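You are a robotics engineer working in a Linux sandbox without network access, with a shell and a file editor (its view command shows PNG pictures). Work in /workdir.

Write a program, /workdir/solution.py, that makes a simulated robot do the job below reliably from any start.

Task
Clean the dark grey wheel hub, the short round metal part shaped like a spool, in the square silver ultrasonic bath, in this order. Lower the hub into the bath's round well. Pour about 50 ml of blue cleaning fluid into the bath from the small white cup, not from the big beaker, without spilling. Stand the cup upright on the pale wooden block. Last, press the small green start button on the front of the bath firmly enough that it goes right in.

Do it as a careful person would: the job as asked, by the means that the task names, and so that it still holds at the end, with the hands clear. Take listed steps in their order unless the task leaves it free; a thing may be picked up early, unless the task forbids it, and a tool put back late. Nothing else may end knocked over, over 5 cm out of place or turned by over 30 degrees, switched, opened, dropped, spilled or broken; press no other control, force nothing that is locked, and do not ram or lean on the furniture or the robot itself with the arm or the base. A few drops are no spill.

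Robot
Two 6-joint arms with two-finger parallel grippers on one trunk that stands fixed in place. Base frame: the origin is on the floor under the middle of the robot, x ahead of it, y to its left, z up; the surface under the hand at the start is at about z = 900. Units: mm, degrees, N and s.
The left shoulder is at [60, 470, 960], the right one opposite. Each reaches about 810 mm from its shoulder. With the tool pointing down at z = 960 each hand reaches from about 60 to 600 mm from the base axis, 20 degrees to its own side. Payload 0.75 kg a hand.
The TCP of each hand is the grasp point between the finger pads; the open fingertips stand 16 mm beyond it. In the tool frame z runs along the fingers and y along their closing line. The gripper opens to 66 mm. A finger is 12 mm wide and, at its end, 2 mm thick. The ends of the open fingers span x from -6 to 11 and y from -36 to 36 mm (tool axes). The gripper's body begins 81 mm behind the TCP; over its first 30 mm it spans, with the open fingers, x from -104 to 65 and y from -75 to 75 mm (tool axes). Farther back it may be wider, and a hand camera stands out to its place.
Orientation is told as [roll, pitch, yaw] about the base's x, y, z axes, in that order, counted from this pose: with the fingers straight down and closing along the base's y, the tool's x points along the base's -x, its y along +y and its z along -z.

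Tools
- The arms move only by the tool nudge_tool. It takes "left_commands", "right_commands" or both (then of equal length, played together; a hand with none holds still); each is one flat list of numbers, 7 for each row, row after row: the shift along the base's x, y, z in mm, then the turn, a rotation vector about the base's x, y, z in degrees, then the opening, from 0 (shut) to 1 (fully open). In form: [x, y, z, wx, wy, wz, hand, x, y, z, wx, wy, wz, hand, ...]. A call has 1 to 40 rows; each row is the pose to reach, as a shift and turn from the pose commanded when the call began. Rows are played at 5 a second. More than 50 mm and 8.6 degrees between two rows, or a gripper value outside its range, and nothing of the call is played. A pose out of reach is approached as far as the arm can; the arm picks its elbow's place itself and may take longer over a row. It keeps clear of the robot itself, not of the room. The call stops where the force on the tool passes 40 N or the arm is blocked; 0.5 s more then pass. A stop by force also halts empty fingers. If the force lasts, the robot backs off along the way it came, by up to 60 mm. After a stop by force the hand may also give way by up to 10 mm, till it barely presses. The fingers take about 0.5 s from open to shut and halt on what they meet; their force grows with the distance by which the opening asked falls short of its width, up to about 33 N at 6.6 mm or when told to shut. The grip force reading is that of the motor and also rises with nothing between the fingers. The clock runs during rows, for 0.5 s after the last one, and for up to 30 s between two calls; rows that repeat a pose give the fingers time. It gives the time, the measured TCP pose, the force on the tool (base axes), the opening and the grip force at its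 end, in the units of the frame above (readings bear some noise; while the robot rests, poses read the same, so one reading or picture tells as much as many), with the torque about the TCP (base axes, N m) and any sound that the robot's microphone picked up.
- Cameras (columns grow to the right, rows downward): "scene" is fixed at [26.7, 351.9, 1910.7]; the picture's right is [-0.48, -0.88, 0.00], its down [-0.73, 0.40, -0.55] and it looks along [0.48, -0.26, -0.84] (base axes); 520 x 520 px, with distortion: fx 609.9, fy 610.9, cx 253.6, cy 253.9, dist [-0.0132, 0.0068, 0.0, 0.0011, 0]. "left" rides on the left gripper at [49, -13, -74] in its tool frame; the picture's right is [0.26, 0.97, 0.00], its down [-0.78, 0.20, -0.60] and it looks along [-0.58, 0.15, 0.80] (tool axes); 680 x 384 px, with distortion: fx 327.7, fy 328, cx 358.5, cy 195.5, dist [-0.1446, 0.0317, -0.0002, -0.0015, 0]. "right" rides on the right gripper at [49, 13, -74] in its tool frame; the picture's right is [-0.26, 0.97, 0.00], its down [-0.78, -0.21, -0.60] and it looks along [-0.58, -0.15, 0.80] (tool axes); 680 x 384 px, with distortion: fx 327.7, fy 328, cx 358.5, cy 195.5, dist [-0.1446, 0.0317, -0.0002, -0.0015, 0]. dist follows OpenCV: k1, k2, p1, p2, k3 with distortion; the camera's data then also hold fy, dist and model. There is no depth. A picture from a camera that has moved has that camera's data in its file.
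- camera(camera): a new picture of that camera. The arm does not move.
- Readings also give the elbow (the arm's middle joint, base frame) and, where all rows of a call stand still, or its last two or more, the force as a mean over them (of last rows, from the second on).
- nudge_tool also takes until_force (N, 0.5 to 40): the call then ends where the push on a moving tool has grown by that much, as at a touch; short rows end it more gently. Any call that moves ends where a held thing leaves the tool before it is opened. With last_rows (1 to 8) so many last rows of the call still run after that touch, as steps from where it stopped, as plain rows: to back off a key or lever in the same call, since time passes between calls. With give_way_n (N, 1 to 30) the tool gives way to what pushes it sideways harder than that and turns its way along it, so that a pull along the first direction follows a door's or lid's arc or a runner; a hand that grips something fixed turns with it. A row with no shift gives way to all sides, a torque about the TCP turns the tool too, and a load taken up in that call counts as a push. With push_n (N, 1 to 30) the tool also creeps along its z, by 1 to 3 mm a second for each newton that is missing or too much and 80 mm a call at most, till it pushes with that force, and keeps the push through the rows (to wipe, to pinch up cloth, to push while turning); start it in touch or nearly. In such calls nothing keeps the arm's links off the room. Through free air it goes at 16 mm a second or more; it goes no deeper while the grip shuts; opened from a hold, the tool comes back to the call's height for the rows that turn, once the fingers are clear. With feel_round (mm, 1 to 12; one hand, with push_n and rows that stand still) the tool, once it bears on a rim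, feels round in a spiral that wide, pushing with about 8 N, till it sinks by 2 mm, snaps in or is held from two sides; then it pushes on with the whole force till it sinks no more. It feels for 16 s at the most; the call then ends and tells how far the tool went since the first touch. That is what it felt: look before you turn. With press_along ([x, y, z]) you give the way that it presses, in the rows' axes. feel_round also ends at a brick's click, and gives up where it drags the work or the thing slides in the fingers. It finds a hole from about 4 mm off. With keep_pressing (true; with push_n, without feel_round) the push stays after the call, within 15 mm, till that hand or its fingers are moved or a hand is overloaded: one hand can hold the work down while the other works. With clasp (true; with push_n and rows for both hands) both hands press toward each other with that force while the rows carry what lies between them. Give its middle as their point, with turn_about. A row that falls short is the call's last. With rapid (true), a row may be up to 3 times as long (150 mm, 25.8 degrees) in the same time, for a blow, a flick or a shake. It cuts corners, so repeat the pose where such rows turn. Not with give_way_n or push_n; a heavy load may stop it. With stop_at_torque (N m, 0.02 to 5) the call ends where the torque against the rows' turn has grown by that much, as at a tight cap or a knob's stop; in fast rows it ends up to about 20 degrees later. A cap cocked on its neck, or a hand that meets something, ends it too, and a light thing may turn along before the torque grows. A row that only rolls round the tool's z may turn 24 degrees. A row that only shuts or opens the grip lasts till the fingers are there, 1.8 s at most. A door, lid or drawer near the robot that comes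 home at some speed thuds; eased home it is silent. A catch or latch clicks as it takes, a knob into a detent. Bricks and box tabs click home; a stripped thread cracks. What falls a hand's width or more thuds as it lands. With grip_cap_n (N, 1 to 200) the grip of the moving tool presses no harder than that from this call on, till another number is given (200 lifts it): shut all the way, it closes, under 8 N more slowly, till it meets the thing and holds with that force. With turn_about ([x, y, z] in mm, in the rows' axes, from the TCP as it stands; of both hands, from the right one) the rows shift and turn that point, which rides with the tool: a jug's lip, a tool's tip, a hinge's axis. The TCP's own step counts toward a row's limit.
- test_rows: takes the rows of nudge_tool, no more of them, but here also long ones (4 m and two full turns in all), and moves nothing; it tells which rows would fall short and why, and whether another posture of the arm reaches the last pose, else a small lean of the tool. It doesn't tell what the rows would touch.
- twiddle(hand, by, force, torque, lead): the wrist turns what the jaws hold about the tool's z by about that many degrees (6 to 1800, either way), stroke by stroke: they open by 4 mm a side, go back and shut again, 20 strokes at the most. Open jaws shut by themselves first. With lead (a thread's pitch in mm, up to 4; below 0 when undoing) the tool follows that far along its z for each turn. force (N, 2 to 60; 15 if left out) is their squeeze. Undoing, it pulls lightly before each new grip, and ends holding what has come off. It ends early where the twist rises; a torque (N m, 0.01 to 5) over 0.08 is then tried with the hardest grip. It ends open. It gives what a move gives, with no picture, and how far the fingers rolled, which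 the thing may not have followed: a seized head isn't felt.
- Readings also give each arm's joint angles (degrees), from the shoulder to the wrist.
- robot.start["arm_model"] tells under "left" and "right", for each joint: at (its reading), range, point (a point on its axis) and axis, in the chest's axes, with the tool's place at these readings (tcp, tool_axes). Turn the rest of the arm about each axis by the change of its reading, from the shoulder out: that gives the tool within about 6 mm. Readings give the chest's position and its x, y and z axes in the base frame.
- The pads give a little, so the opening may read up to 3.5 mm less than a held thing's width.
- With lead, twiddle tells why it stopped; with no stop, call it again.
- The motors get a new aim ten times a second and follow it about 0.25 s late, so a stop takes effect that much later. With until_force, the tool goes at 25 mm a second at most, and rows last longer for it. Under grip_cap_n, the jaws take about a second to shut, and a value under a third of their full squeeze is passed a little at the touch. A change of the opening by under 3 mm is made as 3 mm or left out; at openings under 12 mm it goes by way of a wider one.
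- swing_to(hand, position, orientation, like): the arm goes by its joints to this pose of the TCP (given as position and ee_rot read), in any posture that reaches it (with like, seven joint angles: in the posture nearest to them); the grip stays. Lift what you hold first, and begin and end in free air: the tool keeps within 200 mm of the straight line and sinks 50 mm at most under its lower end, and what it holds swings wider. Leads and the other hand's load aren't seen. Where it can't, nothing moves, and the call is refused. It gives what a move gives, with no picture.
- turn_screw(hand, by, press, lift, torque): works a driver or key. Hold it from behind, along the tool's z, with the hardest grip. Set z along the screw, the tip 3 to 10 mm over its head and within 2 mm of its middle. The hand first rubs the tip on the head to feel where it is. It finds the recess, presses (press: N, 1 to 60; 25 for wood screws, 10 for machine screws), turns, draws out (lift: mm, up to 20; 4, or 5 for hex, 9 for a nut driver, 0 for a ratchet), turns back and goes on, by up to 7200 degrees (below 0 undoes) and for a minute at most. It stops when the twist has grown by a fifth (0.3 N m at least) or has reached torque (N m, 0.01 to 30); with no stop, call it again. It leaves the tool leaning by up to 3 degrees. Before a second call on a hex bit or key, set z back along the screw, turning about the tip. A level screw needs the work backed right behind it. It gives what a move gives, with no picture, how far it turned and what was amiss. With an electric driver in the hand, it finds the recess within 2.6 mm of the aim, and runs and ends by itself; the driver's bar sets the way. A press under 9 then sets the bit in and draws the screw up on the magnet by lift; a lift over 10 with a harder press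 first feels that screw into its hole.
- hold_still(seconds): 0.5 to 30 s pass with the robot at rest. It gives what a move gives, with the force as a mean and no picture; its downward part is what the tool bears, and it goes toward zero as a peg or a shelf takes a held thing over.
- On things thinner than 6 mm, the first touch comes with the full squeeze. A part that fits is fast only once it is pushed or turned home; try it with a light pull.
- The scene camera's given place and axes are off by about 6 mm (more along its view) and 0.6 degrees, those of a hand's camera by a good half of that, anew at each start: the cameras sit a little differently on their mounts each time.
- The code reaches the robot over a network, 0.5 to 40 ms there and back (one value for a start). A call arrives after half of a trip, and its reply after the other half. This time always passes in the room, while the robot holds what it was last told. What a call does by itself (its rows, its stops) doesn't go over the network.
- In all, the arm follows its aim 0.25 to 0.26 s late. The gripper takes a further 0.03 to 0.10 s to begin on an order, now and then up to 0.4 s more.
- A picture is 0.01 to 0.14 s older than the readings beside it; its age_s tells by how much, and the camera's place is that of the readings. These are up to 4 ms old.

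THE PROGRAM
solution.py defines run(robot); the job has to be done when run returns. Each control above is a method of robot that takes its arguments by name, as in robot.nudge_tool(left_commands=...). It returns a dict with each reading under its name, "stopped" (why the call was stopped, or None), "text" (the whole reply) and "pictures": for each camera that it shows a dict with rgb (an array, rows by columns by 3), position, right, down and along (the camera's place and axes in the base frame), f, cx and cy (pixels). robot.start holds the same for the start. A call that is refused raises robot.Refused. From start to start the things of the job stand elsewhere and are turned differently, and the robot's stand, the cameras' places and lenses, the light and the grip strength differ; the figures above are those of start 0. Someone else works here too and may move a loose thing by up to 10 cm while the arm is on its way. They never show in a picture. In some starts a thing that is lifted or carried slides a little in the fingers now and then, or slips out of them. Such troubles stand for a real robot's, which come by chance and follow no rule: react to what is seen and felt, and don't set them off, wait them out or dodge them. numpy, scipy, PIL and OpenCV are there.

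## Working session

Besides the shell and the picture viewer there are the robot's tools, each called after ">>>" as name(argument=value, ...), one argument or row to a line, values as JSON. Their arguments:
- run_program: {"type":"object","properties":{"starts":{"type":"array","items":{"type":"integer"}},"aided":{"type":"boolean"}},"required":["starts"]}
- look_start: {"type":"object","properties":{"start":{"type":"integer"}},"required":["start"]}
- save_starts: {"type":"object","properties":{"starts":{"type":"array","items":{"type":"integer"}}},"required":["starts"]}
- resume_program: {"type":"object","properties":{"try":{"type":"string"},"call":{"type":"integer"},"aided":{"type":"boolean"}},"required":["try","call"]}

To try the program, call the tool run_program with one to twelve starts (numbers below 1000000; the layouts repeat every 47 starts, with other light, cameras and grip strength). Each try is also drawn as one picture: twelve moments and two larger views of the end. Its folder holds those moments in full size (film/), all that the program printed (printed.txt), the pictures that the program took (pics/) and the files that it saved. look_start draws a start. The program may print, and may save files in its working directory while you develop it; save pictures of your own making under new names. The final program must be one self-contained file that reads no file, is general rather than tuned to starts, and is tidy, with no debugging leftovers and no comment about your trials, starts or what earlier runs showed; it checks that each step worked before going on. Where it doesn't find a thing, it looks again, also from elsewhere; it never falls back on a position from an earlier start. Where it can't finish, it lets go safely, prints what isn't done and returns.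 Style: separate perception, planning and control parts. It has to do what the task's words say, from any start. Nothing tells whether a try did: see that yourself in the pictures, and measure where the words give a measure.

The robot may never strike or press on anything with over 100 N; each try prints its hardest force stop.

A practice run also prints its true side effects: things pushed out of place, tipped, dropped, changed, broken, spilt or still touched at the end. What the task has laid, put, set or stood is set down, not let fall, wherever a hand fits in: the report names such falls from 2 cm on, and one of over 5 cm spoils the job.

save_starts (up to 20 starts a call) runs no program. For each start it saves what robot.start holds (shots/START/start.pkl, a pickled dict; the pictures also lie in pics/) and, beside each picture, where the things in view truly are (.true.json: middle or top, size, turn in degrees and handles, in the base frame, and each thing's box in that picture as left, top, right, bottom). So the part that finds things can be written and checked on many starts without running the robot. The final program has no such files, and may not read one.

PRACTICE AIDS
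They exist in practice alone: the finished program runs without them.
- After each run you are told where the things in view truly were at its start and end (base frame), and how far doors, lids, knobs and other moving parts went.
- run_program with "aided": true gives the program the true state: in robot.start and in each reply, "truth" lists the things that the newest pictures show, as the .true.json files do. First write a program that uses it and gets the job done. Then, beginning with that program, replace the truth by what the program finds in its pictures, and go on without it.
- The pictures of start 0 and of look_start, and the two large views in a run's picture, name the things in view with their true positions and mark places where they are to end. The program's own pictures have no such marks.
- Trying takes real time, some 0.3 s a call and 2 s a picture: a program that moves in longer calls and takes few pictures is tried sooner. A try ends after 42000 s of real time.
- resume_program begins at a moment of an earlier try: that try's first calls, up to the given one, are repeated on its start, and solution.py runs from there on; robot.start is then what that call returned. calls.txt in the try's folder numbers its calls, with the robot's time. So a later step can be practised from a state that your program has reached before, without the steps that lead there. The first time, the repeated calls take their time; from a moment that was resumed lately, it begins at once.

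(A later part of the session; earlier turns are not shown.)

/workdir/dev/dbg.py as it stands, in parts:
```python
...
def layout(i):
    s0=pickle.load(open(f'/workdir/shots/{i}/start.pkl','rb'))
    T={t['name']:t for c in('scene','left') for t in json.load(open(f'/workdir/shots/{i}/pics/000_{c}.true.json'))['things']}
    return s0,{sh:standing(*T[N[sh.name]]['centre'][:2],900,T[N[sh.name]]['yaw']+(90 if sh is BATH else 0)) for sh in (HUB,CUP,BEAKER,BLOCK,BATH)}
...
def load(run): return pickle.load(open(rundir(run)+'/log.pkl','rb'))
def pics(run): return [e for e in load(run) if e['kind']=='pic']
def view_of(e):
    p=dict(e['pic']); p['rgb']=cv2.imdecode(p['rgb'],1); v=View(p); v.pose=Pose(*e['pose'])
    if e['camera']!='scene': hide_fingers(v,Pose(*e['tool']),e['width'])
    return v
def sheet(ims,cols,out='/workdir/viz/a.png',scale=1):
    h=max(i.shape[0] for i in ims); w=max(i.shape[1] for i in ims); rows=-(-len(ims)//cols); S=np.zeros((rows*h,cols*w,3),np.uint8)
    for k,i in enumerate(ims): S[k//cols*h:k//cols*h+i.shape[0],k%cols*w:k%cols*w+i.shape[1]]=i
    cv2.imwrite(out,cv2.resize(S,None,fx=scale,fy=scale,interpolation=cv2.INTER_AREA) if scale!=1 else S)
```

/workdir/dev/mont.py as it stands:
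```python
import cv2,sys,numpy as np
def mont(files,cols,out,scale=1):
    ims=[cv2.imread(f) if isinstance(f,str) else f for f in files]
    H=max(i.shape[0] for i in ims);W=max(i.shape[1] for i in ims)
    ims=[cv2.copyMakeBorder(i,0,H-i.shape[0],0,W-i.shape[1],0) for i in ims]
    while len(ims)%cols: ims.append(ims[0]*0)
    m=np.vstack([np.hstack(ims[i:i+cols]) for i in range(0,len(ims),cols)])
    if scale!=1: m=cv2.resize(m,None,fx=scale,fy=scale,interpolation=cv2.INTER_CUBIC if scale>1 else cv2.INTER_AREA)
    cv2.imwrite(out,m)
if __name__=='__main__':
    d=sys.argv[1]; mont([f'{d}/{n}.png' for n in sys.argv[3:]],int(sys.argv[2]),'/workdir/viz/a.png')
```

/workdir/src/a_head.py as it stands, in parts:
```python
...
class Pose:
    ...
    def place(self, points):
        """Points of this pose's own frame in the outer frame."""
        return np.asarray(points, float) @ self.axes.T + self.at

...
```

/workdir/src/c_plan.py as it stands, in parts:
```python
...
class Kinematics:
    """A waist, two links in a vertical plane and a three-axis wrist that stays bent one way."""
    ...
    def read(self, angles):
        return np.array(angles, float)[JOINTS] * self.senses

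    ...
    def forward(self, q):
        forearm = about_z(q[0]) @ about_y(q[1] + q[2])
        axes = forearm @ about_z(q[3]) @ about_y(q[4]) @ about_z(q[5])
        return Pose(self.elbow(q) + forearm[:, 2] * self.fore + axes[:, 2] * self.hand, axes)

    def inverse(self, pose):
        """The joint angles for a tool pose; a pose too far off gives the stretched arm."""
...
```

>>> run_program(
  starts=[0],
  aided=true,
)

```text
start 0: the program crashed; ended at 45 s after 29 calls; force stops 0; side effects: hub shell was dropped, not set down; picture: runs/009_start0/film.png
truly, at the start (base frame, mm): wheel hub with a proud bearing middle [323.0, 132.0, 922.0], turned -153.0 degrees; ultrasonic bath middle [727.0, 265.0, 970.0], turned -111.0 degrees; degreaser cup middle [503.0, 85.0, 935.0], turned 18.0 degrees; pine offcut middle [335.0, -29.0, 917.0], turned 12.0 degrees; ultrasonic bath start button middle [605.0, 242.0, 935.0], slid to -0.0 (shut 0.0, open 4.0); tarnished brass strip middle [329.0, -415.0, 906.0], turned 90.0 degrees; beaker of cleaning fluid middle [468.0, 430.0, 965.0], turned 90.0 degrees; oily rag middle [370.0, 344.0, 902.0], its own corners [[425.0, 317.0, 901.0], [423.0, 317.0, 903.0], [315.0, 319.0, 903.0], [316.0, 319.0, 901.0]], 72% lying open; greasy sprocket middle [360.0, -650.0, 901.0], turned 90.0 degrees; red charger lead middle [451.0, 615.0, 908.0]; red charger clip middle [488.0, 660.0, 946.0], turned 90.0 degrees; rusty steel bar middle [388.0, -200.0, 906.0], turned -90.0 degrees; black charger clip middle [488.0, 740.0, 946.0], turned 90.0 degrees; hub bearing middle [323.0, 132.0, 950.0], slid to 0.0 (shut 0.0, open 9.0); black charger lead middle [451.0, 785.0, 908.0]; car charger dial middle [647.0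, 658.0, 975.0], turned to 0.0 degrees (shut 0.0, open 140.0)
truly, at the end (base frame, mm): wheel hub with a proud bearing middle [498.0, 158.0, 935.0], turned -62.0 degrees; ultrasonic bath middle [727.0, 265.0, 970.0], turned -111.0 degrees; degreaser cup middle [503.0, 83.0, 935.0], turned 18.0 degrees; pine offcut middle [335.0, -29.0, 917.0], turned 12.0 degrees; ultrasonic bath start button middle [605.0, 242.0, 935.0], slid to -0.0 (shut 0.0, open 4.0); beaker of cleaning fluid middle [468.0, 430.0, 965.0], turned 90.0 degrees; earth strip middle [810.0, 276.0, 1315.0], turned -95.0 degrees; earth strips drawer middle [817.0, 262.0, 1323.0], slid to 0.0 (shut 0.0, open 115.0); bell strips drawer middle [817.0, 378.0, 1323.0], slid to 0.0 (shut 0.0, open 115.0); greasy sprocket middle [360.0, -650.0, 901.0], turned 90.0 degrees; ultrasonic bath plug middle [887.0, 200.0, 1080.0], turned -90.0 degrees; speaker strip middle [813.0, 159.0, 1315.0], turned -97.0 degrees; speaker strips drawer middle [817.0, 148.0, 1323.0], slid to 0.0 (shut 0.0, open 115.0); oily rag middle [370.0, 344.0, 902.0], its own corners [[425.0, 317.0, 901.0], [423.0, 317.0, 903.0], [315.0, 319.0, 903.0], [316.0, 319.0, 901.0]], 72% lying open; speaker relays drawer middle [817.0, 262.0, 1395.0], slid to 0.0 (shut 0.0, open 115.0); earth relays drawer middle [817.0, 378.0, 1395.0], slid to 0.0 (shut 0.0, open 115.0)
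truly, parts that move: ultrasonic bath start button slides from 0 (shut) to 4 (open) mm: -0 at the start, -0 to -0 on the way, -0 at the end; hub bearing slides from 0 (shut) to 9 (open) mm: 0 at the start, 0 to 0.4 on the way, 0.4 at the end; car charger dial turns from 0 (shut) to 140 (open) degrees: 0 at the start, 0 to 0 on the way, 0 at the end; earth strips drawer slides from 0 (shut) to 115 (open) mm: 0 at the start, 0 to 0 on the way, 0 at the end; bell strips drawer slides from 0 (shut) to 115 (open) mm: 0 at the start, 0 to 0 on the way, 0 at the end; speaker strips drawer slides from 0 (shut) to 115 (open) mm: 0 at the start, 0 to 0 on the way, 0 at the end; speaker relays drawer slides from 0 (shut) to 115 (open) mm: 0 at the start, 0 to 0 on the way, 0 at the end; bench polisher switch turns from -14 (shut) to 14 (open) degrees: -14 at the start, -14 to -14 on the way, -14 at the end
t [471.9 442.4 900. ] lean 0.0 sup 0.66 view 1.00 true [468.0, 430.0, 965.0] err [ 4. 12. -0.]
 p1 left bath first at [722.3 278.7 901.8] lean 2.7 sup 0.19 view 0.97 true [727.0, 265.0, 970.0] err [-5. 14.  2.]
 p1 left bath  at [716.7 258.  887. ] lean 2.3 sup 0.91 view 0.91 true [727.0, 265.0, 970.0] err [-10.  -7. -13.]
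   offsets [-0.  -0.1 -0.2  0.8 -1.6  0.5] now [733.4 259.1 900.5] 0.1
 p2 left hub first at [329.8 142.6 894.4] lean 0.4 sup 0.37 view 1.00 true [323.0, 132.0, 922.0] err [ 7. 11. -6.]
 p2 left hub  at [327.8 130.6 901.9] lean 1.1 sup 0.83 view 1.00 true [323.0, 132.0, 922.0] err [ 5. -1.  2.]
   offsets [ 0.  -0.1 -0.1  1.6 -1.3 -0.3] now [330.1 136.3 900.4] 0.2
 p3 left hub  at [332.3 139.6 898.9] lean 1.1 sup 0.80 view 0.76 true [323.0, 132.0, 922.0] err [ 9.  8. -1.]
   offsets [-0.  -0.1 -0.2  1.4 -1.7 -1.2] now [332.5 137.1 900.1] 0.3
 p4 left hub  at [333.2 137.1 901.1] lean 0.2 sup 0.83 view 0.80 true [323.0, 132.0, 922.0] err [10.  5.  1.]
   offsets [-0.  -0.  -0.1  1.4 -1.9 -1.2] now [333.3 136.9 900.5] 0.1
  off [-0.2 -0.2 -1.9]
 p5 left hub  at [333.2 136.3 901.4] lean 0.2 sup 0.78 view 0.85 true [323.0, 132.0, 922.0] err [10.  4.  1.]
   offsets [-0.   0.1 -0.   1.4 -2.  -1.1] now [333.4 136.4 900.8] 0.2
  off [-0.2 -0.9  0.7]
width 30.4
 p6 left hub held at [333.8 136.5 900.7] lean 0.2 sup 0.78 view 0.79 true [323.0, 132.0, 923.0] err [11.  5.  1.]
 p7 left hub held at [333.4 137.5 929.1] lean 0.9 sup 0.84 view 0.79 true [324.0, 133.0, 952.0] err [9. 5. 0.]
width 30.4 [-1.08939047  1.386393   63.86375423] 0.9110844979883876
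  !! 38.4 {'stopped': 'stopped in row 19 (left hand): the held thing left the tool; the commanded pose is now the measured one'}
 p8 left hub held at [ 626.9  322.9 1076.3] lean 12.8 sup 0.21 view 0.53 true [498.0, 158.0, 935.0] err [129. 165. 184.]
Traceback (most recent call last):
  File "solution.py", line 1418, in run
    try: _run(Counted(robot))
         ~~~~^^^^^^^^^^^^^^^^
  File "solution.py", line 1339, in run
    job.place_hub(job.pick_hub())
    ~~~~~~~~~~~~~^^^^^^^^^^^^^^^^
  File "solution.py", line 1238, in place_hub
    view.hide((arm.tool @ grip.inverse()).place(HUB_BODY))
                          ^^^^^^^^^^^^
AttributeError: 'NoneType' object has no attribute 'inverse'
```

```bash
cd /workdir && cat > /tmp/z.py <<'E'
exec(open('/workdir/dev/dbg.py').read())
K=Kinematics(layout(0)[0],'left')
for run in (9,):
  for e in load(run):
    if e['kind']=='move' and e['reply']['t']>28:
        T=K.forward(e['q']+e['offsets']); r=e['reply']
        print(r['t'],len(e['cmd']),T.at.round(0),e['q'],(e['cmd'][-1]-e['q']).round(1),r['left_force'],r['left_width'],r['left_grasp_force'],r['stopped'],[k for k in r if 'sound' in k or 'hear' in k])
        if r['stopped']:
            for c in e['cmd']: P=K.forward(c+e['offsets']); print('    ',P.at.round(0),round(math.degrees(math.acos(-P.axes[2,2]))))
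P=pics(9); P6=pics(6)
sheet([(255*(view_of(e).rgb[:260,140:560,::-1]/255)**.6).astype('uint8') for e in (P[5],P[6],P[7],P6[6],P6[7],P6[8])],3,scale=1.2)
E
python3 /tmp/z.py; cat runs/009_start0/calls.txt | tail -8 | cut -c1-200
```

```text
28.1 2 [331. 139. 972.] [-50.3  -3.3 118.5  -3.   31.8   3.4] [-0.  -0.  -0.   0.4 -0.2 -0.6] [1.3, -2.3, 6.7] 40.0 0.0 None []
29.0 2 [332. 139. 969.] [-50.6  -3.  118.7  -1.2  31.4   1.6] [-0.2 -0.  -0.2  0.2 -0.  -0.5] [2.6, -0.5, 7.7] 40.0 0.0 None []
30.0 2 [332. 137. 965.] [-50.6  -2.5 118.9  -2.   30.7   2. ] [ 0.2 -0.   0.2 -0.3 -0.4  0. ] [0.0, -0.9, 7.5] 40.0 0.1 None []
31.6 4 [333. 138. 965.] [-50.4  -2.5 118.9  -2.2  30.7   2.1] [-0.  -0.   0.2 -0.1 -0.4 -0.1] [-1.0, -1.1, 7.3] 30.4 33.2 None []
33.5 7 [333. 138. 993.] [-50.4  -4.3 114.6  -1.8  37.9   1.3] [-0.  -2.3 -1.1 -0.1  0.1  0.1] [0.9, 0.2, -12.5] 30.4 33.1 None []
38.4 30 [ 500.  222. 1146.] [-29.4   0.9  83.6  -1.3  52.4   1.4] [15.   9.  -9.8 -0.2 -7.7  0.4] [2.8, -0.9, 2.4] 0.0 26.2 stopped in row 19 (left hand): the held thing left the tool; the commanded pose is now the measured one ['heard']
     [ 334.  136. 1028.] 37
     [ 334.  137. 1038.] 37
     [ 334.  137. 1050.] 37
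     [ 333.  138. 1062.] 37
     [ 333.  138. 1075.] 37
     [ 332.  139. 1089.] 37
     [ 331.  140. 1105.] 37
     [ 331.  141. 1122.] 37
     [ 333.  138. 1130.] 36
     [ 334.  139. 1149.] 36
     [ 355.  144. 1151.] 37
     [ 376.  151. 1152.] 39
     [ 398.  160. 1152.] 40
     [ 419.  169. 1153.] 41
     [ 440.  180. 1154.] 43
     [ 460.  193. 1154.] 44
     [ 479.  205. 1155.] 45
     [ 497.  219. 1156.] 46
     [ 514.  232. 1156.] 47
     [ 529.  245. 1157.] 48
     [ 542.  258. 1157.] 49
     [ 554.  271. 1158.] 50
     [ 565.  282. 1158.] 51
     [ 574.  293. 1159.] 52
     [ 582.  303. 1159.] 52
     [ 590.  313. 1159.] 53
     [ 596.  322. 1159.] 53
     [ 602.  330. 1160.] 54
     [ 611.  328. 1159.] 53
     [ 611.  328. 1159.] 53
44.0 25 [ 609.  327. 1160.] [-14.5   9.3  74.5  -1.8  44.4   1.1] [ 0.1 -0.8  0.3 -0.2 -0.1  0.2] [14.9, -2.3, 8.1] 0.0 25.6 None []
45.1 3 [ 611.  327. 1139.] [-14.5  10.6  75.5  -1.6  44.6   2. ] [ 0.1  0.8 -0.3  0.5  0.4 -0.1] [2.9, -0.8, 5.9] 0.0 26.0 None []
22 31.6 s nudge_tool
23 31.6 s camera
24 33.5 s nudge_tool
25 33.6 s camera
26 38.4 s nudge_tool
27 44.0 s nudge_tool
28 45.1 s nudge_tool
29 45.1 s camera
```

View /workdir/viz/a.png

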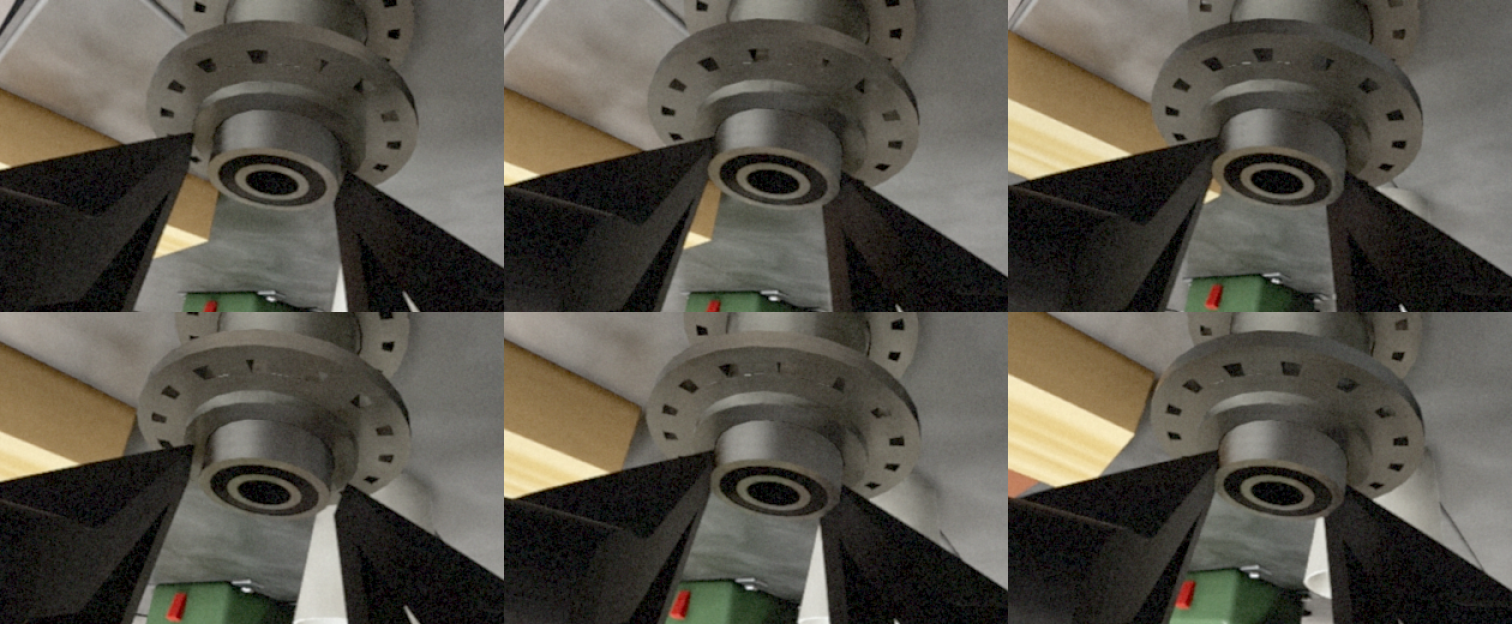

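```bash
cd /workdir && cat > dev/held.py <<'E'
exec(open('/workdir/dev/dbg.py').read())
for run in sys.argv[1:]:
  for k,e in enumerate(pics(run)):
    for f in e['fits']:
        if f[5]=='held' and f[0]=='hub':
            T=Pose(*e['tool']); H=T.inverse()@Pose(f[1],f[2]); 
            print(run,k,e['t'],'w',e['width'],'bearing mid in tool',H.place([0,0,50]).round(1),'axis',H.axes[:,2].round(2),round(math.degrees(math.acos(-H.axes[2,2])),1),'sup %.2f'%f[3])
E
python3 dev/held.py 6 7 9; head -28 runs/007_start0/printed.txt | cut -c1-150 | grep -v offsets | tail -14; python3 - <<'E'
import pickle
L=pickle.load(open('/workdir/runs/009_start0/log.pkl','rb'))
for e in L:
    if e['kind']=='move' and 'heard' in e['reply']: print(e['reply']['heard'])
E
```

```text
6 7 35.9 w 28.8 bearing mid in tool [ 6.7 -0.  12.2] axis [-0.59  0.   -0.81] 36.2 sup 0.84
6 8 37.9 w 28.8 bearing mid in tool [ 6.8  0.  12.1] axis [-0.59  0.   -0.81] 36.1 sup 0.79
6 9 44.6 w 28.8 bearing mid in tool [ 6.7 -0.1 12. ] axis [-0.59  0.   -0.8 ] 36.4 sup 0.81
7 6 31.6 w 30.4 bearing mid in tool [ 5.9 -0.1 12.7] axis [-0.58  0.01 -0.81] 35.7 sup 0.81
7 7 33.6 w 30.4 bearing mid in tool [ 5.7  0.1 12.9] axis [-0.57 -0.01 -0.82] 34.8 sup 0.83
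7 8 40.0 w 29.2 bearing mid in tool [ 5.3 -0.1 13.9] axis [-0.6 -0.  -0.8] 36.6 sup 0.71
9 6 31.6 w 30.4 bearing mid in tool [ 6.4 -0.  12.4] axis [-0.57  0.   -0.82] 34.8 sup 0.78
9 7 33.5 w 30.4 bearing mid in tool [ 6.4 -0.  12.4] axis [-0.57  0.   -0.82] 34.6 sup 0.84
9 8 45.1 w 0.0 bearing mid in tool [ 7.2 -0.6 12.8] axis [-0.62 -0.01 -0.78] 38.5 sup 0.21
 p2 left hub  at [330.  130.6 901.1] lean 0.9 sup 0.81 view 1.00 true [323.0, 132.0, 922.0] err [ 7. -1.  1.]
 p3 left hub  at [332.6 139.1 899.1] lean 1.1 sup 0.81 view 0.77 true [323.0, 132.0, 922.0] err [10.  7. -1.]
 p4 left hub  at [333.4 136.5 901.1] lean 0.3 sup 0.82 view 0.79 true [323.0, 132.0, 922.0] err [10.  4.  1.]
  off [ 0.3 -0.3 -0.2]
 p5 left hub  at [333.5 137.2 900.2] lean 0.1 sup 0.77 view 0.85 true [323.0, 132.0, 922.0] err [10.  5.  0.]
  off [-0.3  0.2  1. ]
width 30.4
 p6 left hub held at [333.3 137.3 900.3] lean 0.6 sup 0.81 view 0.80 true [323.0, 132.0, 923.0] err [10.  5.  0.]
 p7 left hub held at [333.3 137.8 928.3] lean 0.6 sup 0.83 view 0.79 true [323.0, 133.0, 951.0] err [10.  5.  0.]
width 30.4 [-1.62009513  2.10497659 63.89291692] 0.6041585003854156
 p8 left hub held at [ 604.2  300.9 1083.2] lean 11.2 sup 0.71 view 0.79 true [592.0, 295.0, 1106.0] err [12.  6.  8.]
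 p8 left bath first at [733.8 262.2 906.9] lean 0.1 sup 0.31 view 0.18 true [727.0, 265.0, 970.0] err [ 7. -3.  7.]
 p8 left bath  at [735.9 272.2 898.8] lean 0.5 sup 0.80 view 0.17 true [727.0, 265.0, 970.0] err [ 9.  7. -1.]
borne True
thud
```

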